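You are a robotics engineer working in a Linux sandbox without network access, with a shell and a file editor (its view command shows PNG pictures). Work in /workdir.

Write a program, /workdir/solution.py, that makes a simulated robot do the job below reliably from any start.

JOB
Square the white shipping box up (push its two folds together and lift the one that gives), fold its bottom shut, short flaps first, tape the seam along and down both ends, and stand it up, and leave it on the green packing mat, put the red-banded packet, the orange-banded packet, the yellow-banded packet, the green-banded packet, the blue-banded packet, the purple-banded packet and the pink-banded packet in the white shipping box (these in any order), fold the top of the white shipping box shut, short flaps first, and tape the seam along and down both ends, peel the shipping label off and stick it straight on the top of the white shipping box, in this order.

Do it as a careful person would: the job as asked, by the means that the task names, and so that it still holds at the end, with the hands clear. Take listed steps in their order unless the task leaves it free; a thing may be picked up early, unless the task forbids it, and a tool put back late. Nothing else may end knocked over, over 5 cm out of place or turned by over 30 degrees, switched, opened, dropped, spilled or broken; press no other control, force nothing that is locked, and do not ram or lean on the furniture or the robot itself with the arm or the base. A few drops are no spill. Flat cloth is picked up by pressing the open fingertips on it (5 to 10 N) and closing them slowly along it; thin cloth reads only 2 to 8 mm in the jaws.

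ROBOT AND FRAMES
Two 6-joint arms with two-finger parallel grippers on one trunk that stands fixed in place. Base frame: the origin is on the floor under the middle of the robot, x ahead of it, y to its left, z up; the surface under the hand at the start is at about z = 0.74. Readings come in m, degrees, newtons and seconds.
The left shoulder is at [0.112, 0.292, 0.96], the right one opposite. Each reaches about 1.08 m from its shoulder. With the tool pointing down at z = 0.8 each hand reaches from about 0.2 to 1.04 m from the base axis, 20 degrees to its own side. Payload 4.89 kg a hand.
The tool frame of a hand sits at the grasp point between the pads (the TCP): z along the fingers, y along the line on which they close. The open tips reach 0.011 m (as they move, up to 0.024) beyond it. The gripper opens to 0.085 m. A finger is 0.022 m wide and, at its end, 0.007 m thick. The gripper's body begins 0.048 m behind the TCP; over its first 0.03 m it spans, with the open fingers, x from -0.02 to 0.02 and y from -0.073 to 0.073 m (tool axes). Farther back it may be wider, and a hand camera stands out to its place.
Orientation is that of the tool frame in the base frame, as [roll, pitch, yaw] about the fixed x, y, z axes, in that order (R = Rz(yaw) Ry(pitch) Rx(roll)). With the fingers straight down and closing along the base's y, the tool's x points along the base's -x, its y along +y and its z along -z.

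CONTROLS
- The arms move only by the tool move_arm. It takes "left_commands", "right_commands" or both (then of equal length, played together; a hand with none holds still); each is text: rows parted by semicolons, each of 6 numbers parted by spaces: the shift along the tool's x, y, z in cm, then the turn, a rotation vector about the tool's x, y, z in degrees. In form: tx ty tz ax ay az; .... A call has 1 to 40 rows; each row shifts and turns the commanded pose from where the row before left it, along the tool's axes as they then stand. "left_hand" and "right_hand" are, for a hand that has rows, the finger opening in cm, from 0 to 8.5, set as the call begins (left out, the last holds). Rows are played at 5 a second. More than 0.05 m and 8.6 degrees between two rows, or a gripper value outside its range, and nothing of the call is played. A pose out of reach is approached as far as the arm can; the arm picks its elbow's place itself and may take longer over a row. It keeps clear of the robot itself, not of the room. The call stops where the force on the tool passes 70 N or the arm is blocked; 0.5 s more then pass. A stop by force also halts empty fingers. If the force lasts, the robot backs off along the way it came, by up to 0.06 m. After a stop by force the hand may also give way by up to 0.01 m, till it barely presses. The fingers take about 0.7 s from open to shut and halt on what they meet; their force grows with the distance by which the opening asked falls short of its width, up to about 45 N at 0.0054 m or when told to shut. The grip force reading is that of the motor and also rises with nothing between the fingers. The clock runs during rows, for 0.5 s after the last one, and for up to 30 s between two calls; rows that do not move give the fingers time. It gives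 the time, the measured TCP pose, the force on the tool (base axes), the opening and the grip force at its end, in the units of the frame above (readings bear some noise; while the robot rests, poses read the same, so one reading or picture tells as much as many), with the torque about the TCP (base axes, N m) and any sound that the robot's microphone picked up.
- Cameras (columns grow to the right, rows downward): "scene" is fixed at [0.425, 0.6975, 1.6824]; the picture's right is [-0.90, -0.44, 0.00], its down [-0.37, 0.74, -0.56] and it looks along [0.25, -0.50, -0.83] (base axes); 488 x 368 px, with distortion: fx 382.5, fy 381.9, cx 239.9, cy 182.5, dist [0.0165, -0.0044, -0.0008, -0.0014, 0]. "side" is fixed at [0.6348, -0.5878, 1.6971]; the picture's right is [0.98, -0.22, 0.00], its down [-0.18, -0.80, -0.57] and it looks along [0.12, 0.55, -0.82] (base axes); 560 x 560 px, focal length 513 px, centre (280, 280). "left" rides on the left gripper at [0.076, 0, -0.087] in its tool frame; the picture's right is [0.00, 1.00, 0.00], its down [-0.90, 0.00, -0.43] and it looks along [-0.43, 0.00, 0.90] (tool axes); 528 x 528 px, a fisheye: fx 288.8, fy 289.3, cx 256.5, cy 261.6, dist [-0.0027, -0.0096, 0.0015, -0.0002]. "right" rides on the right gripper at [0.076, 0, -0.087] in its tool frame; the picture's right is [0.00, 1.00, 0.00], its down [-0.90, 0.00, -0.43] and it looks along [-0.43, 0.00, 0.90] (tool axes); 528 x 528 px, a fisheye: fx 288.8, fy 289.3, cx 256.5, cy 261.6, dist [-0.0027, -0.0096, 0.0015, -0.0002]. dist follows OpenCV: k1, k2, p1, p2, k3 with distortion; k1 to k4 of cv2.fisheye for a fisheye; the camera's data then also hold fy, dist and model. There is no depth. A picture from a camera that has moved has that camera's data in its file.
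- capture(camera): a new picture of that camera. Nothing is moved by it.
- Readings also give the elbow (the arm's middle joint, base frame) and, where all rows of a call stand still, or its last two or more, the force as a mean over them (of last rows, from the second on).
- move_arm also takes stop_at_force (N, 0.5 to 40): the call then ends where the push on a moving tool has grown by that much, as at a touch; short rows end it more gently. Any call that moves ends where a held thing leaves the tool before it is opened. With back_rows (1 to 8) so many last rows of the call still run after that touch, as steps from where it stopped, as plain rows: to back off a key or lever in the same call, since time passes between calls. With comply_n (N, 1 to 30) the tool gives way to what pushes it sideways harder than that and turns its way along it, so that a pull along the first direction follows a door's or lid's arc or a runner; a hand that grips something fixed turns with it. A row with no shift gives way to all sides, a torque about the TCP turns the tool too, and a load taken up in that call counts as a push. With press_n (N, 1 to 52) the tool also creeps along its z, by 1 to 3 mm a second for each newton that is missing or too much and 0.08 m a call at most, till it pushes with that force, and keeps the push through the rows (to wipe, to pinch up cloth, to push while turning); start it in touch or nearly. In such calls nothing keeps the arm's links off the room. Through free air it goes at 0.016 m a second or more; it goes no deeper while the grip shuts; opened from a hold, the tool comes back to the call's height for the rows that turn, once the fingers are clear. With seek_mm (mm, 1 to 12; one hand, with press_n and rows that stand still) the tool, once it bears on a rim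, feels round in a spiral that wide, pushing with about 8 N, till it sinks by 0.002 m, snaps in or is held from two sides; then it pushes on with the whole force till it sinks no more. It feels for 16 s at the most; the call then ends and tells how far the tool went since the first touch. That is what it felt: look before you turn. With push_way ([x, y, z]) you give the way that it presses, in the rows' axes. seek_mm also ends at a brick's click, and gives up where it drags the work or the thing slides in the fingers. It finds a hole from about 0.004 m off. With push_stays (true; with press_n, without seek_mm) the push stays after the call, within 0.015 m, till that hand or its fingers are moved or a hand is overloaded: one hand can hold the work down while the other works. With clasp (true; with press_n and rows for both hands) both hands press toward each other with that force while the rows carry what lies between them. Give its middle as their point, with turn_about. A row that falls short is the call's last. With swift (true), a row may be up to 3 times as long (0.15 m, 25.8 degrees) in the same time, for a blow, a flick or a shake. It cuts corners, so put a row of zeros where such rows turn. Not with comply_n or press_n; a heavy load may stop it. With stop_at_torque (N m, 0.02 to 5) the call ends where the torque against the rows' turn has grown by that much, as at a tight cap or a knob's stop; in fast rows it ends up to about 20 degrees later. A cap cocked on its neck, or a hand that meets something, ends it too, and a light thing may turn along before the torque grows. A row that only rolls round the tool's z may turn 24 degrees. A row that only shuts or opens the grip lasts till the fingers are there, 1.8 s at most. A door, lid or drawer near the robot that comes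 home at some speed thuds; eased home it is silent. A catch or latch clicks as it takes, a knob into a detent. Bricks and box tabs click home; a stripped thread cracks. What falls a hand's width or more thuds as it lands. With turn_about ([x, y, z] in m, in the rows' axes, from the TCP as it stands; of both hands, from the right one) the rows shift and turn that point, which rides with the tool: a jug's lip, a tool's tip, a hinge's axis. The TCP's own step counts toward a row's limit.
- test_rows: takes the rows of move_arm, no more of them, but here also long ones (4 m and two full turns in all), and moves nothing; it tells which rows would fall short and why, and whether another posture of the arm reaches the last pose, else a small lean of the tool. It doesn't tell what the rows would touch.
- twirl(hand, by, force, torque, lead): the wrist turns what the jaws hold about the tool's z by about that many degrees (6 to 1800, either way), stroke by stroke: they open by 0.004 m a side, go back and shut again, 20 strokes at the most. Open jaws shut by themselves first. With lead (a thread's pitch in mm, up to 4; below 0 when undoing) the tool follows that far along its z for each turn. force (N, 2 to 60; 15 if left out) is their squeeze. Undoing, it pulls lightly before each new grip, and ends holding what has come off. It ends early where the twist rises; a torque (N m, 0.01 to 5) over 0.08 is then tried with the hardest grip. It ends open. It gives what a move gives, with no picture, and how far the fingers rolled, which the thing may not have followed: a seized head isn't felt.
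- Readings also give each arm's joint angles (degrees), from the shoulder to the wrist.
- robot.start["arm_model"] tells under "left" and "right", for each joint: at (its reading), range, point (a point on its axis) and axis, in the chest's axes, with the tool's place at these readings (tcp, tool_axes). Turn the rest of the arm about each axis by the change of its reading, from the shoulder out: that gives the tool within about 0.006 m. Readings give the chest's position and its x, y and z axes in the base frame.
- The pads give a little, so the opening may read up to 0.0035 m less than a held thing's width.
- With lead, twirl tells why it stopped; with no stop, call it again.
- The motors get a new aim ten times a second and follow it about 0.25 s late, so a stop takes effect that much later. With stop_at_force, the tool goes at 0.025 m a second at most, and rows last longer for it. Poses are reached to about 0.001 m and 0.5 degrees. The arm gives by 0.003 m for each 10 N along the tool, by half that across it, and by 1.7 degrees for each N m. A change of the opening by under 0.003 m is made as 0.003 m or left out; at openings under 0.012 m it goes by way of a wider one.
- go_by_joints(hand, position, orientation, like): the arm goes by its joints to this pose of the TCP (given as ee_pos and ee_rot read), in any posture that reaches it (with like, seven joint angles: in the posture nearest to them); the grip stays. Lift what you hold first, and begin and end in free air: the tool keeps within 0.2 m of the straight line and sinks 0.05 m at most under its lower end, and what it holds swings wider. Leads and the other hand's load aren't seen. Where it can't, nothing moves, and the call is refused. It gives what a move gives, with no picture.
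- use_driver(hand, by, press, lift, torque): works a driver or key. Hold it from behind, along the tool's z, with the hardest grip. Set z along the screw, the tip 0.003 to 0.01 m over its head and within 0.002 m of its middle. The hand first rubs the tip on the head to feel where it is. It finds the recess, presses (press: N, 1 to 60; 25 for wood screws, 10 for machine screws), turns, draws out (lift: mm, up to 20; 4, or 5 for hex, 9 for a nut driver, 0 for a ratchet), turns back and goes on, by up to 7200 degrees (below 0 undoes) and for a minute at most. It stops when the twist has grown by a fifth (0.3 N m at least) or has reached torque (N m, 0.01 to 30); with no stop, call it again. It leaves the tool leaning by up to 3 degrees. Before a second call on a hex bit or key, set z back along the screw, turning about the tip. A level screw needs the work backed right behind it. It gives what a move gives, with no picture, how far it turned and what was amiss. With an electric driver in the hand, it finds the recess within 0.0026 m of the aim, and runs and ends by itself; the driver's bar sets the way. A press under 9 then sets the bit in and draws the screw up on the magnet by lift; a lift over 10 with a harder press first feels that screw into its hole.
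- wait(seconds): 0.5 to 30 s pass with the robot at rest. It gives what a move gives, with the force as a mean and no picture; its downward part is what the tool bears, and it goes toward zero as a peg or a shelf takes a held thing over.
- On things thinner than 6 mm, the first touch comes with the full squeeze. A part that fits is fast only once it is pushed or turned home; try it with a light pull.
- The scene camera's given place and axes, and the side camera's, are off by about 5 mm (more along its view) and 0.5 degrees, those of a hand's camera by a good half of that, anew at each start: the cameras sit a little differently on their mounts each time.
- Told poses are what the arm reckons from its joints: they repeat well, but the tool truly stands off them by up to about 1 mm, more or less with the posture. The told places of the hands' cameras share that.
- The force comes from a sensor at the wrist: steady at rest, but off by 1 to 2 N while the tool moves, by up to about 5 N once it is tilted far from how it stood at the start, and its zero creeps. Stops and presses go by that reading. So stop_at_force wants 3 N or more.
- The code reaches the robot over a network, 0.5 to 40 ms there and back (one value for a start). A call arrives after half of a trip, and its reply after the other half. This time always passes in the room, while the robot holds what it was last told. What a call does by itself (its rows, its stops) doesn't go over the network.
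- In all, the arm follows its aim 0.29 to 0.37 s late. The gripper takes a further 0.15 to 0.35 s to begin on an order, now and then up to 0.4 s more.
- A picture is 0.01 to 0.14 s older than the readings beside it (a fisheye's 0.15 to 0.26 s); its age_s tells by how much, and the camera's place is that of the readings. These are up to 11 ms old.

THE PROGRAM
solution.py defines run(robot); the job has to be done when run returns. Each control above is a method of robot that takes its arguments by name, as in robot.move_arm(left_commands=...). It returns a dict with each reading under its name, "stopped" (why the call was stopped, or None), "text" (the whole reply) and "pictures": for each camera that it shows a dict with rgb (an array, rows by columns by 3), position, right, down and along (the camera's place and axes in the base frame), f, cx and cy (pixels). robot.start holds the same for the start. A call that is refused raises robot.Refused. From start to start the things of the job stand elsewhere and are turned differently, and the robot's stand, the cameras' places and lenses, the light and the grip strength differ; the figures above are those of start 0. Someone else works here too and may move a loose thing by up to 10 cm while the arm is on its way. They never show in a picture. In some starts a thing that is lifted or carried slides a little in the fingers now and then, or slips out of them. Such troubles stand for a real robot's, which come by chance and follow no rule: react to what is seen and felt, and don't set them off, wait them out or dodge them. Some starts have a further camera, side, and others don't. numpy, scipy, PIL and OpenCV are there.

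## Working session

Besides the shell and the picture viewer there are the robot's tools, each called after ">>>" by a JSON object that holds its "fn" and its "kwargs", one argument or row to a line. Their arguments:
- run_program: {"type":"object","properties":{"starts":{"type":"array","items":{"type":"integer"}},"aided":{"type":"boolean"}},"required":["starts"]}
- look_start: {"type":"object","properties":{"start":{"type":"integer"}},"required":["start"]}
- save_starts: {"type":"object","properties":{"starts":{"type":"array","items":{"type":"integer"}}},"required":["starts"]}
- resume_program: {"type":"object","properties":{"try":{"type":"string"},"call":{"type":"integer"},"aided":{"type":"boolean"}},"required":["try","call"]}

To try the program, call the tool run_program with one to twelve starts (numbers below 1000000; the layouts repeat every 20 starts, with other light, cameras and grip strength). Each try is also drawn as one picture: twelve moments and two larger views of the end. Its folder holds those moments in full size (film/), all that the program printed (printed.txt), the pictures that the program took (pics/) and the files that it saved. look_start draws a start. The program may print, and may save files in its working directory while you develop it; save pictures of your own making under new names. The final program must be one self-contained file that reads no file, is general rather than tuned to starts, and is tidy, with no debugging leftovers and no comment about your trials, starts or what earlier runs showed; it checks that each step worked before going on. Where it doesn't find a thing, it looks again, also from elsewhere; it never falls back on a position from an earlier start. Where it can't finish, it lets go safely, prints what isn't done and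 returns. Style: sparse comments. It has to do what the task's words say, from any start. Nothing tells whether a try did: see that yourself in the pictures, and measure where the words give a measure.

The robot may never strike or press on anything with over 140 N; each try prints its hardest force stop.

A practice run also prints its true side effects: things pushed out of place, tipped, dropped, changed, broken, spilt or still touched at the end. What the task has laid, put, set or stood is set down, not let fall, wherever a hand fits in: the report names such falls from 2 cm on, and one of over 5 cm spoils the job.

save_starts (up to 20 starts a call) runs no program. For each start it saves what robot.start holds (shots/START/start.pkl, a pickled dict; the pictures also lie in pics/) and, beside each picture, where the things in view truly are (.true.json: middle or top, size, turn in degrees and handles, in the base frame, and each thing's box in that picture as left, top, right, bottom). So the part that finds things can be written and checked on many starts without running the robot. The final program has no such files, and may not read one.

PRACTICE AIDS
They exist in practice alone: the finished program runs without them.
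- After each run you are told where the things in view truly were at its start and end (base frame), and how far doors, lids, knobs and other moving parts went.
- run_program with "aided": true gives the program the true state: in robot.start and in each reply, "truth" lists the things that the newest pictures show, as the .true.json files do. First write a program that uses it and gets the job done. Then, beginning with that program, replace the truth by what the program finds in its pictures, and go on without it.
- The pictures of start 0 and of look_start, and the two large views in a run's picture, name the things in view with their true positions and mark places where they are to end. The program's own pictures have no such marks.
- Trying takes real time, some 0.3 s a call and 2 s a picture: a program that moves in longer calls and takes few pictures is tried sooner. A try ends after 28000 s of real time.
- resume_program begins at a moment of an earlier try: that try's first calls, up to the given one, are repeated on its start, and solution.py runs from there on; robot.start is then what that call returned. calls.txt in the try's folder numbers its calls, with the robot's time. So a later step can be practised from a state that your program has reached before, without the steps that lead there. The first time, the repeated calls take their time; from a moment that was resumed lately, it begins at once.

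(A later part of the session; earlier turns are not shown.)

>>> {"fn": "run_program", "kwargs": {
  "starts": [400,401,402,404,405,406,409,410,411,412,414,417],
  "aided": true
}}

```text
start 400: the program ran to its end; ended at 1016 s after 439 calls; force stops 0; side effects: pc packet6 was dropped, not set down; pink-banded packet was let fall 21 cm into its place; picture: runs/074_start400/film.png
truly, at the start (base frame, m): white shipping box middle [0.74, 0.135, 0.742], turned -90.0 degrees; green packing mat top [0.748, 0.05, 0.74], turned 90.0 degrees; red-banded packet middle [0.609, 0.363, 0.75], turned -157.0 degrees; white shipping box inside top [0.695, 0.135, 0.828], turned -90.0 degrees; orange-banded packet middle [0.72, 0.345, 0.75], turned -92.0 degrees; yellow-banded packet middle [0.846, 0.328, 0.75], turned 8.0 degrees; green-banded packet middle [0.919, 0.456, 0.75], turned 60.0 degrees; blue-banded packet middle [0.605, 0.477, 0.75], turned -121.0 degrees; purple-banded packet middle [0.745, 0.571, 0.75], turned -177.0 degrees; pink-banded packet middle [0.802, 0.459, 0.75], turned -40.0 degrees; shipping label middle [0.798, -0.415, 0.815], turned -90.0 degrees; white shipping box back bottom flap middle [0.646, -0.035, 0.752], turned to 0.0 degrees (shut 90.0, open 0.0); white shipping box right bottom flap middle [0.65, -0.08, 0.745], turned to -0.0 degrees (shut 90.0, open 0.0); white shipping box back wall middle [0.74, -0.035, 0.752], turned to 178.0 degrees (shut 90.0, open 0.0); white shipping box right wall middle [0.74, -0.08, 0.745], turned to 2.0 degrees (shut 90.0, open 0.0); white shipping box front bottom flap middle [0.646, 0.135, 0.742], turned to 0.0 degrees (shut 90.0, open 0.0)
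truly, at the end (base frame, m): white shipping box middle [0.774, 0.083, 0.792], turned -88.0 degrees; green packing mat top [0.748, 0.05, 0.74], turned 90.0 degrees; red-banded packet middle [0.741, 0.031, 0.757], turned 93.0 degrees; white shipping box inside top [0.687, 0.08, 0.748], turned -88.0 degrees; orange-banded packet middle [0.808, 0.365, 0.749], turned -166.0 degrees; yellow-banded packet middle [0.679, 0.142, 0.756], turned -85.0 degrees; green-banded packet middle [0.636, 0.019, 0.757], turned -91.0 degrees; blue-banded packet middle [0.731, 0.136, 0.757], turned -86.0 degrees; purple-banded packet middle [0.629, 0.121, 0.757], turned -91.0 degrees; pink-banded packet middle [0.619, 0.111, 0.773], turned -88.0 degrees; shipping label middle [0.798, -0.415, 0.815], turned -90.0 degrees; white shipping box left top flap middle [0.682, 0.213, 0.882], turned to -1.3 degrees (shut 90.0, open 0.0); white shipping box back top flap middle [0.599, 0.078, 0.886], turned to -1.2 degrees (shut 90.0, open 0.0); white shipping box left wall middle [0.682, 0.212, 0.792], turned to 90.0 degrees (shut 90.0, open 0.0)
truly, parts that move: white shipping box back bottom flap turns from 90 (shut) to 0 (open) degrees: 0 at the start, 0 to 90.3 on the way, 90 at the end; white shipping box right bottom flap turns from 90 (shut) to 0 (open) degrees: -0 at the start, -0 to 142.9 on the way, 89.8 at the end; white shipping box back wall turns from 90 (shut) to 0 (open) degrees: 178 at the start, 58.7 to 178 on the way, 90 at the end; white shipping box right wall turns from 90 (shut) to 0 (open) degrees: 2 at the start, 2 to 135 on the way, 90 at the end; white shipping box front bottom flap turns from 90 (shut) to 0 (open) degrees: 0 at the start, 0 to 90.3 on the way, 90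 at the end; white shipping box left wall turns from 90 (shut) to 0 (open) degrees: 2 at the start, 2 to 121.3 on the way, 90 at the end; white shipping box left bottom flap turns from 90 (shut) to 0 (open) degrees: 0 at the start, 0 to 149.8 on the way, 89.8 at the end; white shipping box left top flap turns from 90 (shut) to 0 (open) degrees: 0 at the start, -1.3 to 0 on the way, -1.3 at the end
102 box_is_at False true off [ 6. -3. -0.] pic [12, 13]
Setback: the box has moved 52
141 box_is_at False true off [ 5. -3.  0.] pic [18, 19]
Setback: the box has moved 69
154 OTHER SHAPE  pic [22, 23]
295 OFF gun [-4.1  6.  -1. ] pic [39]
565 OFF packet [ 0.8  8.  -1.5] blue pic [63]
605 OFF packet [2.  7.6 2. ] red pic [65]
647 OFF packet [ 1.3  9.4 -2.5] orange pic [67]
658 heard thud call 274
685 OFF packet [ 1.9  7.5 -0.9] purple pic [71]
800 heard thud call 334
878 short by 0.0172
895 OFF packet [  1.6 -13.1  67.2] yellow pic [97]
930 short by 0.0109
934 short by 0.011
939 short by 0.0115
Given up: not in the box: the packets banded orange. Not done: put the packets in, fold its top shut, tape its top, stick the label on.
square@0[bw=178] fold@86[bbf=50 fbf=51] tape@121[sag1] stand@211[] put@235[ora(43,282,83) DROP@135; pin(134,374,-47) DROP@-45; pin(-59,39,-88) LEFT IN; yel(175,237,9) DROP@2; yel(136,277,9) tilt160 w46 ok; ora(417,548,-6) a packet lies out of reach; ora(423,548,-6) a packet lies out of reach; ora(424,548,-8) a packet lies out of reach; ora(423,549,-7) a packet lies out of reach; ora(419,551,-5) a packet lies out of reach; ora(423,548,-7) a packet lies out of reach; ora(422,550,-4) a packet lies out of reach]
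grip 30 t 1016 calls 439 box[6 6 3] gun[4 6 1] hold[3 1 2] packet[ 4 13 67]

start 401: the program ran to its end; ended at 1291 s after 538 calls; force stops 0; side effects: none; picture: runs/074_start401/film.png
truly, at the start (base frame, m): white shipping box middle [0.629, 0.098, 0.742], turned -75.0 degrees; green packing mat top [0.698, 0.05, 0.74], turned 90.0 degrees; red-banded packet middle [0.637, 0.345, 0.75], turned -121.0 degrees; white shipping box inside top [0.586, 0.086, 0.828], turned -75.0 degrees; orange-banded packet middle [0.543, 0.415, 0.75], turned -85.0 degrees; yellow-banded packet middle [0.906, 0.51, 0.75], turned 75.0 degrees; green-banded packet middle [0.774, 0.362, 0.75], turned -143.0 degrees; blue-banded packet middle [0.577, 0.577, 0.75], turned -75.0 degrees; purple-banded packet middle [0.679, 0.48, 0.75], turned -113.0 degrees; pink-banded packet middle [0.771, 0.507, 0.75], turned -96.0 degrees; shipping label middle [0.692, -0.428, 0.815], turned -106.0 degrees; white shipping box front bottom flap middle [0.539, 0.073, 0.742], turned to 0.0 degrees (shut 90.0, open 0.0); white shipping box left bottom flap middle [0.53, 0.118, 0.749], turned to 0.0 degrees (shut 90.0, open 0.0); white shipping box back bottom flap middle [0.583, -0.091, 0.752], turned to 0.0 degrees (shut 90.0, open 0.0); white shipping box left wall middle [0.617, 0.142, 0.749], turned to 2.0 degrees (shut 90.0, open 0.0); white shipping box back wall middle [0.674, -0.066, 0.752], turned to 178.0 degrees (shut 90.0, open 0.0)
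truly, at the end (base frame, m): white shipping box middle [0.746, 0.048, 0.792], turned -90.0 degrees; green packing mat top [0.698, 0.05, 0.74], turned 90.0 degrees; white shipping box inside top [0.659, 0.048, 0.748], turned -90.0 degrees; orange-banded packet middle [0.708, 0.091, 0.757], turned -91.0 degrees; blue-banded packet middle [0.712, -0.003, 0.757], turned 92.0 degrees; purple-banded packet middle [0.604, -0.004, 0.757], turned 90.0 degrees; shipping label middle [0.69, 0.045, 0.846], turned 0.0 degrees; label feeder middle [0.714, -0.435, 0.777], turned -106.0 degrees; white shipping box left top flap middle [0.661, 0.135, 0.839], turned to 89.9 degrees (shut 90.0, open 0.0); white shipping box left wall middle [0.66, 0.178, 0.792], turned to 88.7 degrees (shut 90.0, open 0.0)
truly, parts that move: white shipping box front bottom flap turns from 90 (shut) to 0 (open) degrees: 0 at the start, -0.4 to 90.3 on the way, 90 at the end; white shipping box left bottom flap turns from 90 (shut) to 0 (open) degrees: 0 at the start, 0 to 146.5 on the way, 89.7 at the end; white shipping box back bottom flap turns from 90 (shut) to 0 (open) degrees: 0 at the start, -0.5 to 90.3 on the way, 90.1 at the end; white shipping box left wall turns from 90 (shut) to 0 (open) degrees: 2 at the start, 2 to 119.5 on the way, 88.7 at the end; white shipping box back wall turns from 90 (shut) to 0 (open) degrees: 178 at the start, 45.1 to 178 on the way, 91.3 at the end; white shipping box left top flap turns from 90 (shut) to 0 (open) degrees: 0 at the start, 0 to 141.6 on the way, 89.9 at the end; white shipping box front top flap turns from 90 (shut) to 0 (open) degrees: 0 at the start, 0 to 90.3 on the way, 90.2 at the end; white shipping box back top flap turns from 90 (shut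) to 0 (open) degrees: 0 at the start, -1.5 to 90.3 on the way, 90.1 at the end
700 heard thud call 285
821 short by 0.0155
1183 label share 0.9604
1283 label on True (array([31., -3., 53.]), np.float64(0.0), 0, [0.845, 0.847])
square@0[bw=178] fold@70[lbf=95 rbf=95; bbf=51 fbf=50] tape@105[sag0] stand@198[] put@222[pin(126,433,84) DROP@260; pin(201,357,-14) tilt160 w46 ok] fold@353[btf=51 ftf=51] tape@387[sag-0; noreach] stick@483[]
grip 44 t 1291 calls 538 box[5 6 2] gun[1 2 1] hold[2 1 3] packet[6 6 3] label[0 1 0]

start 402: the program ran to its end; ended at 1457 s after 592 calls; force stops 0; side effects: none; picture: runs/074_start402/film.png
truly, at the start (base frame, m): white shipping box middle [0.697, 0.025, 0.742], turned -94.0 degrees; green packing mat top [0.748, -0.05, 0.74], turned 90.0 degrees; red-banded packet middle [0.628, 0.249, 0.75], turned -51.0 degrees; white shipping box inside top [0.652, 0.028, 0.828], turned -94.0 degrees; orange-banded packet middle [0.737, 0.248, 0.75], turned -90.0 degrees; yellow-banded packet middle [0.806, 0.252, 0.75], turned -92.0 degrees; green-banded packet middle [0.939, 0.307, 0.75], turned -179.0 degrees; blue-banded packet middle [0.67, 0.423, 0.75], turned 40.0 degrees; purple-banded packet middle [0.764, 0.402, 0.75], turned -91.0 degrees; pink-banded packet middle [0.936, 0.447, 0.75], turned 68.0 degrees; shipping label middle [0.813, -0.52, 0.815], turned -120.0 degrees; white shipping box back bottom flap middle [0.592, -0.139, 0.752], turned to 0.0 degrees (shut 90.0, open 0.0); white shipping box back wall middle [0.686, -0.145, 0.752], turned to 178.0 degrees (shut 90.0, open 0.0); white shipping box front bottom flap middle [0.603, 0.031, 0.742], turned to 0.0 degrees (shut 90.0, open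 0.0); white shipping box left bottom flap middle [0.61, 0.076, 0.749], turned to 0.0 degrees (shut 90.0, open 0.0); white shipping box back top flap middle [0.78, -0.15, 0.752], turned to 0.0 degrees (shut 90.0, open 0.0)
truly, at the end (base frame, m): white shipping box middle [0.793, -0.048, 0.792], turned -90.0 degrees; green packing mat top [0.748, -0.05, 0.74], turned 90.0 degrees; red-banded packet middle [0.761, 0.008, 0.757], turned 91.0 degrees; white shipping box inside top [0.706, -0.048, 0.748], turned -90.0 degrees; orange-banded packet middle [0.657, 0.001, 0.756], turned -93.0 degrees; yellow-banded packet middle [0.816, 0.256, 0.75], turned -89.0 degrees; green-banded packet middle [0.66, -0.095, 0.757], turned 90.0 degrees; blue-banded packet middle [0.753, -0.096, 0.757], turned -88.0 degrees; purple-banded packet middle [0.704, -0.096, 0.757], turned -90.0 degrees; pink-banded packet middle [0.707, 0.01, 0.757], turned 91.0 degrees; shipping label middle [0.749, -0.045, 0.845], turned 0.0 degrees; white shipping box right top flap middle [0.706, -0.136, 0.839], turned to 89.9 degrees (shut 90.0, open 0.0)
truly, parts that move: white shipping box back bottom flap turns from 90 (shut) to 0 (open) degrees: 0 at the start, 0 to 90.3 on the way, 90.1 at the end; white shipping box back wall turns from 90 (shut) to 0 (open) degrees: 178 at the start, 45 to 178 on the way, 90.2 at the end; white shipping box front bottom flap turns from 90 (shut) to 0 (open) degrees: 0 at the start, 0 to 90.3 on the way, 90 at the end; white shipping box left bottom flap turns from 90 (shut) to 0 (open) degrees: 0 at the start, 0 to 142.7 on the way, 89.7 at the end; white shipping box back top flap turns from 90 (shut) to 0 (open) degrees: 0 at the start, 0 to 90.3 on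 the way, 90.1 at the end; white shipping box left wall turns from 90 (shut) to 0 (open) degrees: 2 at the start, 2 to 125.2 on the way, 89.8 at the end; white shipping box left top flap turns from 90 (shut) to 0 (open) degrees: 0 at the start, 0 to 141.7 on the way, 89.9 at the end; white shipping box front top flap turns from 90 (shut) to 0 (open) degrees: 0 at the start, 0 to 90.3 on the way, 90.2 at the end
63 OFF box [0.6 8.4 0.8] pic [8, 9]
569 heard thud call 224
632 heard thud call 254
682 OFF packet [-23.2 -25.6  83.5] yellow pic [79]
688 OFF packet [-21.3 -21.4  78. ] yellow pic [80]
743 heard thud call 299
863 short by 0.0064
966 OFF packet [-7.8  8.6 -0.2] orange pic [112]
1002 short by 0.0079
1347 label share 0.8662
1449 label on True (array([43.,  3., 52.]), np.float64(0.0), 0, [0.845, 0.845])
square@0[bw=178] fold@45[bbf=50 fbf=51] tape@80[sag1] stand@162[] put@186[ora(49,265,83) DROP@133; pur(72,416,-91) DROP@67; pin(233,459,69) DROP@5; pin(12,241,72) ok; pur(106,149,-21) BOX AWAY; ora(258,154,-90) the fingers found no room behind a packet; ora(-35,41,84) LEFT IN; pur(151,210,-20) ok] fold@407[btf=51 ftf=50] tape@453[sag0] stick@538[]
grip 37 t 1457 calls 592 box[6 8 2] gun[5 6 1] hold[4 1 2] packet[23 26 84] label[5 4 1]

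start 404: the program ran to its end; ended at 1358 s after 566 calls; force stops 0; side effects: pc packet5 was dropped, not set down; purple-banded packet was let fall 23 cm into its place; picture: runs/074_start404/film.png
truly, at the start (base frame, m): white shipping box middle [0.79, 0.085, 0.742], turned -90.0 degrees; green packing mat top [0.798, 0.0, 0.74], turned 90.0 degrees; red-banded packet middle [0.911, 0.305, 0.75], turned -98.0 degrees; white shipping box inside top [0.745, 0.085, 0.828], turned -90.0 degrees; orange-banded packet middle [0.77, 0.295, 0.75], turned -92.0 degrees; yellow-banded packet middle [0.848, 0.295, 0.75], turned -89.0 degrees; green-banded packet middle [1.006, 0.329, 0.75], turned 78.0 degrees; blue-banded packet middle [0.724, 0.39, 0.75], turned 8.0 degrees; purple-banded packet middle [0.809, 0.423, 0.75], turned -91.0 degrees; pink-banded packet middle [0.727, 0.483, 0.75], turned -86.0 degrees; shipping label middle [0.848, -0.465, 0.815], turned -90.0 degrees; white shipping box back bottom flap middle [0.696, -0.085, 0.752], turned to 0.0 degrees (shut 90.0, open 0.0); white shipping box right bottom flap middle [0.7, -0.13, 0.745], turned to -0.0 degrees (shut 90.0, open 0.0); white shipping box back wall middle [0.79, -0.085, 0.752], turned to 178.0 degrees (shut 90.0, open 0.0); white shipping box front bottom flap middle [0.696, 0.085, 0.742], turned to 0.0 degrees (shut 90.0, open 0.0); white shipping box right wall middle [0.79, -0.13, 0.745], turned to 2.0 degrees (shut 90.0, open 0.0)
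truly, at the end (base frame, m): white shipping box middle [0.831, 0.03, 0.793], turned -91.0 degrees; green packing mat top [0.798, 0.0, 0.74], turned 90.0 degrees; red-banded packet middle [0.694, -0.025, 0.757], turned 91.0 degrees; white shipping box inside top [0.745, 0.032, 0.748], turned -91.0 degrees; orange-banded packet middle [0.797, -0.028, 0.757], turned 91.0 degrees; yellow-banded packet middle [0.69, 0.1, 0.764], turned 85.0 degrees; green-banded packet middle [0.742, -0.03, 0.757], turned -91.0 degrees; purple-banded packet middle [0.708, 0.043, 0.752], turned -4.0 degrees; pink-banded packet middle [0.808, 0.07, 0.757], turned -91.0 degrees; shipping label middle [0.848, -0.465, 0.815], turned -90.0 degrees; white shipping box left top flap middle [0.746, 0.16, 0.882], turned to 0.3 degrees (shut 90.0, open 0.0)
truly, parts that move: white shipping box back bottom flap turns from 90 (shut) to 0 (open) degrees: 0 at the start, 0 to 90.3 on the way, 90 at the end; white shipping box right bottom flap turns from 90 (shut) to 0 (open) degrees: -0 at the start, -0 to 145.1 on the way, 89.7 at the end; white shipping box back wall turns from 90 (shut) to 0 (open) degrees: 178 at the start, 57.3 to 178 on the way, 92.1 at the end; white shipping box front bottom flap turns from 90 (shut) to 0 (open) degrees: 0 at the start, 0 to 90.3 on the way, 90 at the end; white shipping box right wall turns from 90 (shut) to 0 (open) degrees: 2 at the start, 2 to 135 on the way, 87.9 at the end; white shipping box left bottom flap turns from 90 (shut) to 0 (open) degrees: 0 at the start, 0 to 145.3 on the way, 89.7 at the end; white shipping box left wall turns from 90 (shut) to 0 (open) degrees: 2 at the start, 2 to 122.7 on the way, 87.9 at the end; white shipping box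 left top flap turns from 90 (shut) to 0 (open) degrees: 0 at the start, 0 to 1.3 on the way, 0.3 at the end
517 heard thud call 213
666 heard thud call 269
710 packets missing {'purple'}
738 heard thud call 299
783 packets missing {'purple'}
791 OFF packet [ 2.4  0.7 18.2] yellow pic [89]
818 short by 0.0124
823 short by 0.0093
828 short by 0.0078
940 short by 0.0127
945 short by 0.0096
951 short by 0.0083
996 no packet purple [0.708, 0.043, 0.752] [103]
1042 no packet purple [0.708, 0.043, 0.752] [114]
1088 no packet purple [0.708, 0.043, 0.752] [125]
1137 no packet purple [0.708, 0.043, 0.752] [136]
1186 no packet purple [0.708, 0.043, 0.752] [147]
1234 no packet purple [0.708, 0.043, 0.752] [158]
1282 no packet purple [0.708, 0.043, 0.752] [169]
1337 short by 0.0111
1343 short by 0.0064
Given up: not in the box: the packets banded purple. Not done: put the packets in, fold its top shut, tape its top, stick the label on.
square@0[bw=178] fold@52[bbf=50 fbf=50] tape@87[sag0; sag3] stand@178[] put@203[blu(-17,369,7) DROP@208; pur(70,401,-90) DROP@-30; yel(100,273,89) DROP@-67; yel(17,68,-74) lean15 tilt26 w43 ok; gre(251,306,83) drag; blu(-84,438,-70) tilt160 w46 ok; pur(-10,53,-97) the purple-banded packet has moved; pur(-10,52,85) the purple-banded packet has moved; pur(-10,52,-96) the purple-banded packet has moved; pur(-14,54,-84) the purple-banded packet has moved; pur(-10,53,-98) the purple-banded packet has moved; pur(-18,54,-96) the purple-banded packet has moved; pur(-10,53,-96) the purple-banded packet has moved; gre(110,340,80) ok]
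grip 22 t 1358 calls 566 box[3 6 1] gun[3 3 1] hold[5 1 3] packet[ 2  4 18]

start 405: the program ran to its end; ended at 935 s after 392 calls; force stops 0; side effects: pc packet4 on the floor; pc packet6 was dropped, not set down; pc packet4 was dropped, not set down; pink-banded packet was let fall 23 cm into its place; picture: runs/074_start405/film.png
truly, at the start (base frame, m): white shipping box middle [0.72, 0.095, 0.742], turned -81.0 degrees; green packing mat top [0.698, 0.0, 0.74], turned 90.0 degrees; red-banded packet middle [0.58, 0.299, 0.75], turned 134.0 degrees; white shipping box inside top [0.676, 0.088, 0.828], turned -81.0 degrees; orange-banded packet middle [0.697, 0.305, 0.75], turned -90.0 degrees; yellow-banded packet middle [0.605, 0.543, 0.75], turned -155.0 degrees; green-banded packet middle [0.916, 0.247, 0.75], turned 106.0 degrees; blue-banded packet middle [0.65, 0.434, 0.75], turned 77.0 degrees; purple-banded packet middle [0.809, 0.352, 0.75], turned 86.0 degrees; pink-banded packet middle [0.855, 0.528, 0.75], turned 142.0 degrees; shipping label middle [0.698, -0.454, 0.815], turned -97.0 degrees; white shipping box back bottom flap middle [0.653, -0.087, 0.752], turned to 0.0 degrees (shut 90.0, open 0.0); white shipping box right bottom flap middle [0.663, -0.131, 0.745], turned to -0.0 degrees (shut 90.0, open 0.0); white shipping box front bottom flap middle [0.627, 0.081, 0.742], turned to 0.0 degrees (shut 90.0, open 0.0); white shipping box back wall middle [0.745, -0.073, 0.752], turned to 178.0 degrees (shut 90.0, open 0.0); white shipping box left bottom flap middle [0.624, 0.126, 0.749], turned to 0.0 degrees (shut 90.0, open 0.0)
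truly, at the end (base frame, m): white shipping box middle [0.734, 0.028, 0.792], turned -90.0 degrees; green packing mat top [0.698, 0.0, 0.74], turned 90.0 degrees; red-banded packet middle [0.702, 0.07, 0.757], turned -101.0 degrees; white shipping box inside top [0.647, 0.028, 0.748], turned -90.0 degrees; orange-banded packet middle [0.592, 0.076, 0.757], turned -91.0 degrees; yellow-banded packet middle [0.695, -0.029, 0.757], turned 79.0 degrees; green-banded packet middle [0.632, 0.093, 0.767], turned -91.0 degrees; blue-banded packet middle [0.453, 0.649, 0.01], turned 105.0 degrees; purple-banded packet middle [0.594, -0.021, 0.757], turned -91.0 degrees; pink-banded packet middle [0.666, 0.112, 0.757], turned -102.0 degrees; shipping label middle [0.698, -0.454, 0.815], turned -97.0 degrees; white shipping box left top flap middle [0.647, 0.159, 0.882], turned to -0.5 degrees (shut 90.0, open 0.0); label feeder middle [0.721, -0.457, 0.777], turned -97.0 degrees; white shipping box right top flap middle [0.647, -0.105, 0.882], turned to -0.0 degrees (shut 90.0, open 0.0); white shipping box left wall middle [0.647, 0.159, 0.792], turned to 89.0 degrees (shut 90.0, open 0.0); blue tape gun middle [0.714, -0.295, 0.769], turned 6.0 degrees
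truly, parts that move: white shipping box back bottom flap turns from 90 (shut) to 0 (open) degrees: 0 at the start, 0 to 90.3 on the way, 90.1 at the end; white shipping box right bottom flap turns from 90 (shut) to 0 (open) degrees: -0 at the start, -0 to 146.4 on the way, 89.8 at the end; white shipping box front bottom flap turns from 90 (shut) to 0 (open) degrees: 0 at the start, 0 to 90.3 on the way, 90.1 at the end; white shipping box back wall turns from 90 (shut) to 0 (open) degrees: 178 at the start, 55.9 to 178 on the way, 91 at the end; white shipping box left bottom flap turns from 90 (shut) to 0 (open) degrees: 0 at the start, 0 to 145.6 on the way, 89.8 at the end; white shipping box left wall turns from 90 (shut) to 0 (open) degrees: 2 at the start, 2 to 93.5 on the way, 89 at the end; white shipping box right wall turns from 90 (shut) to 0 (open) degrees: 2 at the start, 2 to 134.8 on the way, 89 at the end; white shipping box left top flap turns from 90 (shut) to 0 (open) degrees: 0 at the start, -0.5 to 0 on the way, -0.5 at the end
236 OFF hold [ 0.1 -0.9 -5.8] pic [30]
595 heard thud, thud call 244
639 packets missing {'blue'}
659 heard thud call 274
703 packets missing {'blue'}
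806 heard thud call 331
851 packets missing {'blue'}
886 short by 0.0205
889 short by 0.0205
893 short by 0.0205
930 packets missing {'blue'}
Given up: not in the box: the packets banded blue. Not done: put the packets in, fold its top shut, tape its top, stick the label on.
square@0[bw=178] fold@52[bbf=50 fbf=51] tape@87[sag0; sag7] stand@180[] put@204[blu(11,412,75) DROP@188; ora(52,280,86) DROP@-34; ora(-6,5,85) ok; pin(205,497,-40) DROP@-60; pin(19,86,78) LEFT IN]
grip 22 t 935 calls 392 box[5 3 1] gun[3 4 0] hold[2 1 6] packet[3 3 3]

start 406: the program ran to its end; ended at 1313 s after 558 calls; force stops 0; side effects: pc packet2 was dropped, not set down; picture: runs/074_start406/film.png
truly, at the start (base frame, m): white shipping box middle [0.785, -0.014, 0.742], turned -73.0 degrees; green packing mat top [0.798, -0.05, 0.74], turned 90.0 degrees; red-banded packet middle [0.654, 0.364, 0.75], turned 94.0 degrees; white shipping box inside top [0.742, -0.027, 0.828], turned -73.0 degrees; orange-banded packet middle [0.691, 0.241, 0.75], turned 177.0 degrees; yellow-banded packet middle [0.849, 0.279, 0.75], turned -82.0 degrees; green-banded packet middle [0.937, 0.265, 0.75], turned 126.0 degrees; blue-banded packet middle [0.723, 0.417, 0.75], turned -90.0 degrees; purple-banded packet middle [0.831, 0.465, 0.75], turned -1.0 degrees; pink-banded packet middle [0.967, 0.39, 0.75], turned 95.0 degrees; shipping label middle [0.864, -0.535, 0.815], turned -119.0 degrees; white shipping box front bottom flap middle [0.695, -0.041, 0.742], turned to 0.0 degrees (shut 90.0, open 0.0); white shipping box back bottom flap middle [0.743, -0.203, 0.752], turned to 0.0 degrees (shut 90.0, open 0.0); white shipping box left bottom flap middle [0.685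, 0.004, 0.749], turned to 0.0 degrees (shut 90.0, open 0.0); white shipping box back wall middle [0.833, -0.177, 0.752], turned to 178.0 degrees (shut 90.0, open 0.0); white shipping box left wall middle [0.772, 0.029, 0.749], turned to 2.0 degrees (shut 90.0, open 0.0)
truly, at the end (base frame, m): white shipping box middle [0.779, 0.051, 0.792], turned -44.0 degrees; green packing mat top [0.798, -0.05, 0.74], turned 90.0 degrees; red-banded packet middle [0.731, 0.064, 0.757], turned 136.0 degrees; white shipping box inside top [0.719, -0.012, 0.748], turned -44.0 degrees; orange-banded packet middle [0.797, -0.01, 0.757], turned 136.0 degrees; yellow-banded packet middle [0.692, 0.007, 0.755], turned -58.0 degrees; green-banded packet middle [0.698, 0.041, 0.77], turned -47.0 degrees; blue-banded packet middle [0.638, -0.023, 0.757], turned -44.0 degrees; purple-banded packet middle [0.717, -0.094, 0.757], turned -46.0 degrees; pink-banded packet middle [0.762, -0.055, 0.757], turned 135.0 degrees; shipping label middle [0.864, -0.535, 0.815], turned -119.0 degrees; white shipping box back top flap middle [0.66, -0.075, 0.886], turned to 1.3 degrees (shut 90.0, open 0.0)
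truly, parts that move: white shipping box front bottom flap turns from 90 (shut) to 0 (open) degrees: 0 at the start, -1.5 to 90.3 on the way, 90 at the end; white shipping box back bottom flap turns from 90 (shut) to 0 (open) degrees: 0 at the start, -1.5 to 90.3 on the way, 90 at the end; white shipping box left bottom flap turns from 90 (shut) to 0 (open) degrees: 0 at the start, 0 to 147.4 on the way, 89.7 at the end; white shipping box back wall turns from 90 (shut) to 0 (open) degrees: 178 at the start, 45.1 to 178 on the way, 90.6 at the end; white shipping box left wall turns from 90 (shut) to 0 (open) degrees: 2 at the start, 2 to 93.3 on the way, 89.4 at the end; white shipping box left top flap turns from 90 (shut) to 0 (open) degrees: 0 at the start, -0.9 to 126.4 on the way, 76.2 at the end; white shipping box front top flap turns from 90 (shut) to 0 (open) degrees: 0 at the start, 0 to 7.9 on the way, 1.3 at the end; white shipping box right wall turns from 90 (shut) to 0 (open) degrees: 2 at the start, 2 to 134.9 on the way, 89.4 at the end
624 OFF packet [-1.9  7.3 -4.7] purple pic [60]
679 heard thud call 268
862 heard thud call 358
956 short by 0.0251
960 short by 0.0241
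963 short by 0.0234
1008 short by 0.0138
Setback: the long flaps caught on the short ones 455
1099 OTHER SHAPE ltf=75 rtf=81 pic [126, 127]
Setback: the long flaps caught on the short ones 502
1203 OTHER SHAPE ltf=76 rtf=81 pic [144, 145]
Setback: the long flaps caught on the short ones 550
1308 OTHER SHAPE ltf=76 rtf=82 pic [162, 163]
Given up: the long flaps do not close. Not done: fold its top shut, tape its top, stick the label on.
square@0[bw=178] fold@52[bbf=51 fbf=52] tape@87[sag-0; sag2] stand@178[] put@202[yel(98,312,-83) DROP@-36; yel(-9,40,83) tilt160 w61 high15 the fingers missed a packet; yel(-6,40,82) tilt159 w61 the fingers missed a packet; yel(-3,35,75) LEFT IN; gre(173,301,-50) DROP@135; pin(196,428,-82) drag; gre(102,192,69) lean9 tilt160 w46 ok; pin(71,385,-73) ok] fold@426[ltf=75 rtf=81; ltf=75 rtf=80; ltf=75 rtf=80; ltf=76 rtf=81; ltf=76 rtf=82]
grip 21 t 1314 calls 558 box[4 4 3] gun[2 1 1] hold[3 1 4] packet[3 7 5]

start 409: the program ran to its end; ended at 1423 s after 583 calls; force stops 0; side effects: none; picture: runs/074_start409/film.png
truly, at the start (base frame, m): white shipping box middle [0.69, 0.135, 0.742], turned -90.0 degrees; green packing mat top [0.698, 0.05, 0.74], turned 90.0 degrees; red-banded packet middle [0.575, 0.431, 0.75], turned -38.0 degrees; white shipping box inside top [0.645, 0.135, 0.828], turned -90.0 degrees; orange-banded packet middle [0.839, 0.448, 0.75], turned 159.0 degrees; yellow-banded packet middle [0.748, 0.345, 0.75], turned -89.0 degrees; green-banded packet middle [0.826, 0.345, 0.75], turned -93.0 degrees; blue-banded packet middle [0.58, 0.542, 0.75], turned 157.0 degrees; purple-banded packet middle [0.709, 0.473, 0.75], turned -91.0 degrees; pink-banded packet middle [0.839,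 0.542, 0.75], turned 163.0 degrees; shipping label middle [0.748, -0.415, 0.815], turned -90.0 degrees; white shipping box back bottom flap middle [0.596, -0.035, 0.752], turned to 0.0 degrees (shut 90.0, open 0.0); white shipping box back wall middle [0.69, -0.035, 0.752], turned to 178.0 degrees (shut 90.0, open 0.0); white shipping box front bottom flap middle [0.596, 0.135, 0.742], turned to 0.0 degrees (shut 90.0, open 0.0); white shipping box left bottom flap middle [0.6, 0.18, 0.749], turned to 0.0 degrees (shut 90.0, open 0.0); white shipping box back top flap middle [0.784, -0.035, 0.752], turned to 0.0 degrees (shut 90.0, open 0.0)
truly, at the end (base frame, m): white shipping box middle [0.742, 0.047, 0.792], turned -91.0 degrees; red-banded packet middle [0.719, 0.094, 0.757], turned 89.0 degrees; orange-banded packet middle [0.655, 0.051, 0.778], turned -90.0 degrees; yellow-banded packet middle [0.598, 0.0, 0.757], turned -90.0 degrees; green-banded packet middle [0.653, 0.101, 0.757], turned -90.0 degrees; blue-banded packet middle [0.71, -0.007, 0.757], turned 90.0 degrees; purple-banded packet middle [0.595, 0.098, 0.756], turned 90.0 degrees; pink-banded packet middle [0.653, -0.004, 0.757], turned -89.0 degrees; shipping label middle [0.688, 0.047, 0.846], turned 0.0 degrees; white shipping box left top flap middle [0.657, 0.136, 0.839], turned to 89.9 degrees (shut 90.0, open 0.0); white shipping box left wall middle [0.656, 0.179, 0.792], turned to 89.0 degrees (shut 90.0, open 0.0); label feeder middle [0.771, -0.415, 0.777], turned -90.0 degrees; blue tape gun middle [0.711, -0.266, 0.769], turned 9.0 degrees
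truly, parts that move: white shipping box back bottom flap turns from 90 (shut) to 0 (open) degrees: 0 at the start, 0 to 90.3 on the way, 90.1 at the end; white shipping box back wall turns from 90 (shut) to 0 (open) degrees: 178 at the start, 45 to 178 on the way, 91 at the end; white shipping box front bottom flap turns from 90 (shut) to 0 (open) degrees: 0 at the start, 0 to 90.3 on the way, 90 at the end; white shipping box left bottom flap turns from 90 (shut) to 0 (open) degrees: 0 at the start, 0 to 144.1 on the way, 89.7 at the end; white shipping box back top flap turns from 90 (shut) to 0 (open) degrees: 0 at the start, -0.9 to 90.3 on the way, 90 at the end; white shipping box left wall turns from 90 (shut) to 0 (open) degrees: 2 at the start, 2 to 119.6 on the way, 89 at the end; white shipping box left top flap turns from 90 (shut) to 0 (open) degrees: 0 at the start, 0 to 141.5 on the way, 89.9 at the end; white shipping box front top flap turns from 90 (shut) to 0 (open) degrees: 0 at the start, 0 to 90.3 on the way, 90.2 at the end
627 heard thud call 254
816 heard thud call 323
945 short by 0.0048
1313 label share 0.9909
1416 label on True (array([33., -1., 53.]), np.float64(1.0), 0, [0.845, 0.847])
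square@0[bw=178] fold@65[bbf=50 fbf=50] tape@100[sag0] stand@190[] put@214[pur(72,403,89) DROP@-18; pur(-2,42,62) tilt162 w46 ok; pin(195,463,-21) DROP@31; ora(211,403,-42) high21 the hand met something above a packet; pin(196,350,51) tilt156 w46 ok; ora(208,404,-43) ok] fold@401[btf=50 ftf=50] tape@435[sag-0; noreach] stick@527[]
grip 27 t 1423 calls 583 box[6 3 2] gun[1 2 0] hold[3 1 2] packet[4 4 4] label[2 1 0]

start 410: the program ran to its end; ended at 1211 s after 518 calls; force stops 0; side effects: pc packet2 was dropped, not set down; pc packet5 was dropped, not set down; picture: runs/074_start410/film.png
truly, at the start (base frame, m): white shipping box middle [0.619, 0.081, 0.742], turned -70.0 degrees; green packing mat top [0.697, 0.0, 0.74], turned 90.0 degrees; red-banded packet middle [0.638, 0.314, 0.75], turned 2.0 degrees; white shipping box inside top [0.577, 0.065, 0.828], turned -70.0 degrees; orange-banded packet middle [0.939, 0.329, 0.75], turned 51.0 degrees; yellow-banded packet middle [0.753, 0.287, 0.75], turned -86.0 degrees; green-banded packet middle [0.844, 0.26, 0.75], turned -79.0 degrees; blue-banded packet middle [0.589, 0.41, 0.75], turned -60.0 degrees; purple-banded packet middle [0.709, 0.407, 0.75], turned -71.0 degrees; pink-banded packet middle [0.833, 0.377, 0.75], turned -90.0 degrees; shipping label middle [0.728, -0.49, 0.815], turned -82.0 degrees; white shipping box back wall middle [0.677, -0.079, 0.752], turned to 178.0 degrees (shut 90.0, open 0.0); white shipping box back bottom flap middle [0.589, -0.111, 0.752], turned to 0.0 degrees (shut 90.0, open 0.0); white shipping box back top flap middle [0.765, -0.047, 0.752], turned to 0.0 degrees (shut 90.0, open 0.0); blue tape gun middle [0.771, -0.299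, 0.769], turned -10.0 degrees; white shipping box front bottom flap middle [0.531, 0.048, 0.742], turned to 0.0 degrees (shut 90.0, open 0.0)
truly, at the end (base frame, m): white shipping box middle [0.673, 0.057, 0.792], turned -39.0 degrees; green packing mat top [0.697, 0.0, 0.74], turned 90.0 degrees; red-banded packet middle [0.692, -0.004, 0.757], turned -40.0 degrees; white shipping box inside top [0.617, -0.01, 0.748], turned -39.0 degrees; orange-banded packet middle [0.566, 0.039, 0.769], turned 147.0 degrees; yellow-banded packet middle [0.573, -0.022, 0.752], turned -129.0 degrees; green-banded packet middle [0.619, -0.08, 0.757], turned -43.0 degrees; blue-banded packet middle [0.617, 0.057, 0.757], turned 139.0 degrees; purple-banded packet middle [0.654, 0.289, 0.762], turned -61.0 degrees; pink-banded packet middle [0.527, -0.001, 0.768], turned -46.0 degrees; shipping label middle [0.728, -0.49, 0.815], turned -82.0 degrees; white shipping box back top flap middle [0.568, -0.075, 0.886], turned to 7.3 degrees (shut 90.0, open 0.0); label feeder middle [0.751, -0.487, 0.777], turned -82.0 degrees
truly, parts that move: white shipping box back wall turns from 90 (shut) to 0 (open) degrees: 178 at the start, 45 to 178 on the way, 91.2 at the end; white shipping box back bottom flap turns from 90 (shut) to 0 (open) degrees: 0 at the start, -0.9 to 90.3 on the way, 90 at the end; white shipping box back top flap turns from 90 (shut) to 0 (open) degrees: 0 at the start, -0.2 to 19.5 on the way, 7.3 at the end; white shipping box front bottom flap turns from 90 (shut) to 0 (open) degrees: 0 at the start, -0.9 to 90.3 on the way, 90 at the end; white shipping box left top flap turns from 90 (shut) to 0 (open) degrees: 0 at the start, -0.3 to 130.9 on the way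, 79.3 at the end; white shipping box front top flap turns from 90 (shut) to 0 (open) degrees: 0 at the start, 0 to 7 on the way, 1.3 at the end; white shipping box left wall turns from 90 (shut) to 0 (open) degrees: 2 at the start, 2 to 124.7 on the way, 88.8 at the end; white shipping box left bottom flap turns from 90 (shut) to 0 (open) degrees: 0 at the start, 0 to 144.9 on the way, 89.7 at the end
232 OFF hold [  5.4  -0.2 -10.1] pic [30]
630 packets missing {'purple'}
649 heard thud call 272
692 packets missing {'purple'}
730 short by 0.0233
734 short by 0.0232
737 short by 0.0235
808 heard thud call 336
890 short by 0.0255
894 short by 0.0243
898 short by 0.0257
Setback: the long flaps caught on the short ones 415
991 OTHER SHAPE btf=6 ltf=79 pic [111, 112]
Setback: the long flaps caught on the short ones 463
1098 OTHER SHAPE btf=7 ltf=79 pic [129, 130]
Setback: the long flaps caught on the short ones 510
1205 OTHER SHAPE btf=7 ltf=79 pic [147, 148]
Given up: the long flaps do not close. Not done: fold its top shut, tape its top, stick the label on.
square@0[bw=178] fold@51[lbf=95 rbf=96; bbf=50 fbf=50] tape@86[sag-0] stand@177[] put@202[pur(61,385,-71) DROP@67; yel(94,269,-86) DROP@-17; yel(-44,33,6) LEFT IN; ora(277,320,63) DROP@-6; pur(-41,17,15) LEFT IN; ora(256,219,-10) tilt53 w42 high12 ok] fold@385[ltf=79]
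grip 39 t 1211 calls 518 box[6 6 2] gun[2 3 0] hold[ 5  1 10] packet[7 7 3]

start 411: the program ran to its end; ended at 1420 s after 590 calls; force stops 0; side effects: none; picture: runs/074_start411/film.png
truly, at the start (base frame, m): white shipping box middle [0.691, 0.095, 0.742], turned -87.0 degrees; green packing mat top [0.748, 0.0, 0.74], turned 90.0 degrees; red-banded packet middle [0.609, 0.362, 0.75], turned 85.0 degrees; white shipping box inside top [0.646, 0.093, 0.828], turned -87.0 degrees; orange-banded packet middle [0.701, 0.297, 0.75], turned -75.0 degrees; yellow-banded packet middle [0.803, 0.314, 0.75], turned -69.0 degrees; green-banded packet middle [0.934, 0.348, 0.75], turned -158.0 degrees; blue-banded packet middle [0.677, 0.419, 0.75], turned -93.0 degrees; purple-banded packet middle [0.764, 0.494, 0.75], turned 114.0 degrees; pink-banded packet middle [0.883, 0.503, 0.75], turned -137.0 degrees; shipping label middle [0.83, -0.463, 0.815], turned -119.0 degrees; white shipping box back bottom flap middle [0.605, -0.079, 0.752], turned to 0.0 degrees (shut 90.0, open 0.0); white shipping box back wall middle [0.698, -0.074, 0.752], turned to 178.0 degrees (shut 90.0, open 0.0); white shipping box left bottom flap middle [0.599, 0.136, 0.749], turned to 0.0 degrees (shut 90.0, open 0.0); white shipping box front bottom flap middle [0.597, 0.091, 0.742], turned to 0.0 degrees (shut 90.0, open 0.0); white shipping box left wall middle [0.689, 0.14, 0.749], turned to 2.0 degrees (shut 90.0, open 0.0)
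truly, at the end (base frame, m): white shipping box middle [0.793, 0.003, 0.792], turned -90.0 degrees; green packing mat top [0.748, 0.0, 0.74], turned 90.0 degrees; red-banded packet middle [0.76, 0.053, 0.757], turned 90.0 degrees; white shipping box inside top [0.706, 0.003, 0.748], turned -90.0 degrees; orange-banded packet middle [0.706, 0.055, 0.758], turned -90.0 degrees; yellow-banded packet middle [0.716, -0.002, 0.774], turned 100.0 degrees; green-banded packet middle [0.708, -0.048, 0.757], turned 91.0 degrees; blue-banded packet middle [0.762, -0.049, 0.757], turned 90.0 degrees; purple-banded packet middle [0.656, -0.047, 0.756], turned -91.0 degrees; pink-banded packet middle [0.652, 0.055, 0.757], turned -90.0 degrees; shipping label middle [0.74, -0.002, 0.845], turned 0.0 degrees
truly, parts that move: white shipping box back bottom flap turns from 90 (shut) to 0 (open) degrees: 0 at the start, 0 to 90.3 on the way, 90.1 at the end; white shipping box back wall turns from 90 (shut) to 0 (open) degrees: 178 at the start, 45.1 to 178 on the way, 90.9 at the end; white shipping box left bottom flap turns from 90 (shut) to 0 (open) degrees: 0 at the start, 0 to 143.6 on the way, 89.7 at the end; white shipping box front bottom flap turns from 90 (shut) to 0 (open) degrees: 0 at the start, 0 to 90.3 on the way, 90 at the end; white shipping box left wall turns from 90 (shut) to 0 (open) degrees: 2 at the start, 2 to 125 on the way, 89.1 at the end; white shipping box left top flap turns from 90 (shut) to 0 (open) degrees: 0 at the start, 0 to 142.8 on the way, 89.9 at the end; white shipping box back top flap turns from 90 (shut) to 0 (open) degrees: 0 at the start, -0.9 to 90.3 on the way, 90.1 at the end; white shipping box front top flap turns from 90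 (shut) to 0 (open) degrees: 0 at the start, 0 to 90.3 on the way, 90.1 at the end
577 heard thud call 234
613 heard thud call 250
854 short by 0.0062
864 no packet yellow [0.868, 0.277, 0.749] [88]
941 short by 0.0058
1311 label share 0.9493
1412 label on True (array([34., -5., 52.]), np.float64(0.0), 0, [0.845, 0.845])
square@0[bw=178] fold@53[bbf=50 fbf=51] tape@88[sag-0] stand@174[] put@198[ora(12,271,-77) DROP@65; pur(60,466,-67) DROP@168; yel(104,288,-74) DROP@115; gre(262,346,34) drag; pur(-23,303,49) tilt160 w45 ok; ora(10,270,54) ok; yel(167,254,82) the yellow-banded packet has moved; gre(136,330,52) ok; yel(168,247,-26) tilt160 w47 ok] fold@400[btf=51 ftf=51] tape@435[sag0] stick@535[]
grip 37 t 1420 calls 590 box[5 4 1] gun[2 3 1] hold[1 0 3] packet[2 3 5] label[3 2 0]

start 412: the program ran to its end; ended at 1301 s after 549 calls; force stops 0; side effects: pc packet5 was dropped, not set down; pc packet6 was dropped, not set down; purple-banded packet was let fall 19 cm into its place; pink-banded packet was let fall 22 cm into its place; picture: runs/074_start412/film.png
truly, at the start (base frame, m): white shipping box middle [0.74, 0.135, 0.742], turned -90.0 degrees; green packing mat top [0.748, 0.05, 0.74], turned 90.0 degrees; red-banded packet middle [0.713, 0.349, 0.75], turned -7.0 degrees; white shipping box inside top [0.695, 0.135, 0.828], turned -90.0 degrees; orange-banded packet middle [0.948, 0.453, 0.75], turned -86.0 degrees; yellow-banded packet middle [0.875, 0.562, 0.75], turned -141.0 degrees; green-banded packet middle [0.606, 0.357, 0.75], turned 110.0 degrees; blue-banded packet middle [0.847, 0.443, 0.75], turned 93.0 degrees; purple-banded packet middle [0.759, 0.473, 0.75], turned -91.0 degrees; pink-banded packet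 middle [0.741, 0.57, 0.75], turned 167.0 degrees; shipping label middle [0.798, -0.415, 0.815], turned -90.0 degrees; white shipping box back bottom flap middle [0.646, -0.035, 0.752], turned to 0.0 degrees (shut 90.0, open 0.0); white shipping box right bottom flap middle [0.65, -0.08, 0.745], turned to -0.0 degrees (shut 90.0, open 0.0); white shipping box back wall middle [0.74, -0.035, 0.752], turned to 178.0 degrees (shut 90.0, open 0.0); white shipping box front bottom flap middle [0.646, 0.135, 0.742], turned to 0.0 degrees (shut 90.0, open 0.0); white shipping box left bottom flap middle [0.65, 0.18, 0.749], turned to 0.0 degrees (shut 90.0, open 0.0)
truly, at the end (base frame, m): white shipping box middle [0.783, 0.086, 0.793], turned -88.0 degrees; green packing mat top [0.748, 0.05, 0.74], turned 90.0 degrees; red-banded packet middle [0.71, 0.146, 0.77], turned 93.0 degrees; white shipping box inside top [0.697, 0.082, 0.748], turned -88.0 degrees; orange-banded packet middle [0.657, -0.004, 0.771], turned 104.0 degrees; yellow-banded packet middle [0.678, 0.143, 0.757], turned -77.0 degrees; green-banded packet middle [0.747, 0.131, 0.758], turned -90.0 degrees; blue-banded packet middle [0.75, 0.03, 0.758], turned -90.0 degrees; purple-banded packet middle [0.628, 0.116, 0.762], turned 92.0 degrees; pink-banded packet middle [0.662, 0.045, 0.757], turned 58.0 degrees; shipping label middle [0.8, -0.408, 0.815], turned -91.0 degrees; white shipping box left top flap middle [0.691, 0.211, 0.882], turned to 0.1 degrees (shut 90.0, open 0.0); white shipping box left wall middle [0.691, 0.211, 0.793], turned to 87.8 degrees (shut 90.0, open 0.0); white shipping box back top flap middle [0.609, 0.072, 0.886], turned to -1.3 degrees (shut 90.0, open 0.0)
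truly, parts that move: white shipping box back bottom flap turns from 90 (shut) to 0 (open) degrees: 0 at the start, 0 to 90.3 on the way, 89.9 at the end; white shipping box right bottom flap turns from 90 (shut) to 0 (open) degrees: -0 at the start, -0 to 144.6 on the way, 89.8 at the end; white shipping box back wall turns from 90 (shut) to 0 (open) degrees: 178 at the start, 45 to 178 on the way, 92.2 at the end; white shipping box front bottom flap turns from 90 (shut) to 0 (open) degrees: 0 at the start, 0 to 90.3 on the way, 89.9 at the end; white shipping box left bottom flap turns from 90 (shut) to 0 (open) degrees: 0 at the start, 0 to 146.8 on the way, 89.7 at the end; white shipping box left wall turns from 90 (shut) to 0 (open) degrees: 2 at the start, 2 to 93.9 on the way, 87.8 at the end; white shipping box left top flap turns from 90 (shut) to 0 (open) degrees: 0 at the start, 0 to 1.5 on the way, 0.1 at the end; white shipping box right wall turns from 90 (shut) to 0 (open) degrees: 2 at the start, 2 to 135 on the way, 87.8 at the end
274 OFF hold [ 0.1 -1.4 -7.8] pic [34]
314 OFF hold [-47.5   1.1 -39.6] pic [37]
Setback: stopped in row 37 (right hand): the arm was blocked (forearm on something outside); the commanded pose is now the measured one 139
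360 OTHER SHAPE bbf=53 fbf=53 pic [40, 41]
706 heard thud call 294
746 heard thud call 310
926 heard thud call 399
967 packets missing {'purple'}
1008 short by 0.0059
1051 short by 0.0128
1056 short by 0.0112
1061 short by 0.0116
1155 packets missing {'purple'}
1193 short by 0.0217
1197 short by 0.0218
1201 short by 0.0212
1250 short by 0.0233
1254 short by 0.0233
1258 short by 0.0236
1296 packets missing {'purple'}
Given up: not in the box: the packets banded purple. Not done: put the packets in, fold its top shut, tape its top, stick the label on.
square@0[bw=178] fold@72[bbf=50 fbf=50] tape@107[sag-0; sag24; sag-66; sag-0] stand@245[] put@269[red(21,279,-9) DROP@24; pin(42,493,-14) DROP@-86; pin(-35,-33,78) lean15 the load slipped out of the fingers; pin(-40,-31,75) lean17 the load slipped out of the fingers; pin(-46,-27,58) LEFT IN; pur(61,398,87) DROP@-55; ora(270,380,87) drag; red(227,343,32) high12 the fingers missed a packet; ora(145,369,87) ok; red(97,324,-85) ok]
grip 31 t 1301 calls 549 box[7 6 1] gun[2 2 0] hold[48  1 40] packet[4 3 4]

start 414: the program ran to its end; ended at 1312 s after 540 calls; force stops 0; side effects: pc packet5 was dropped, not set down; pc packet2 was dropped, not set down; picture: runs/074_start414/film.png
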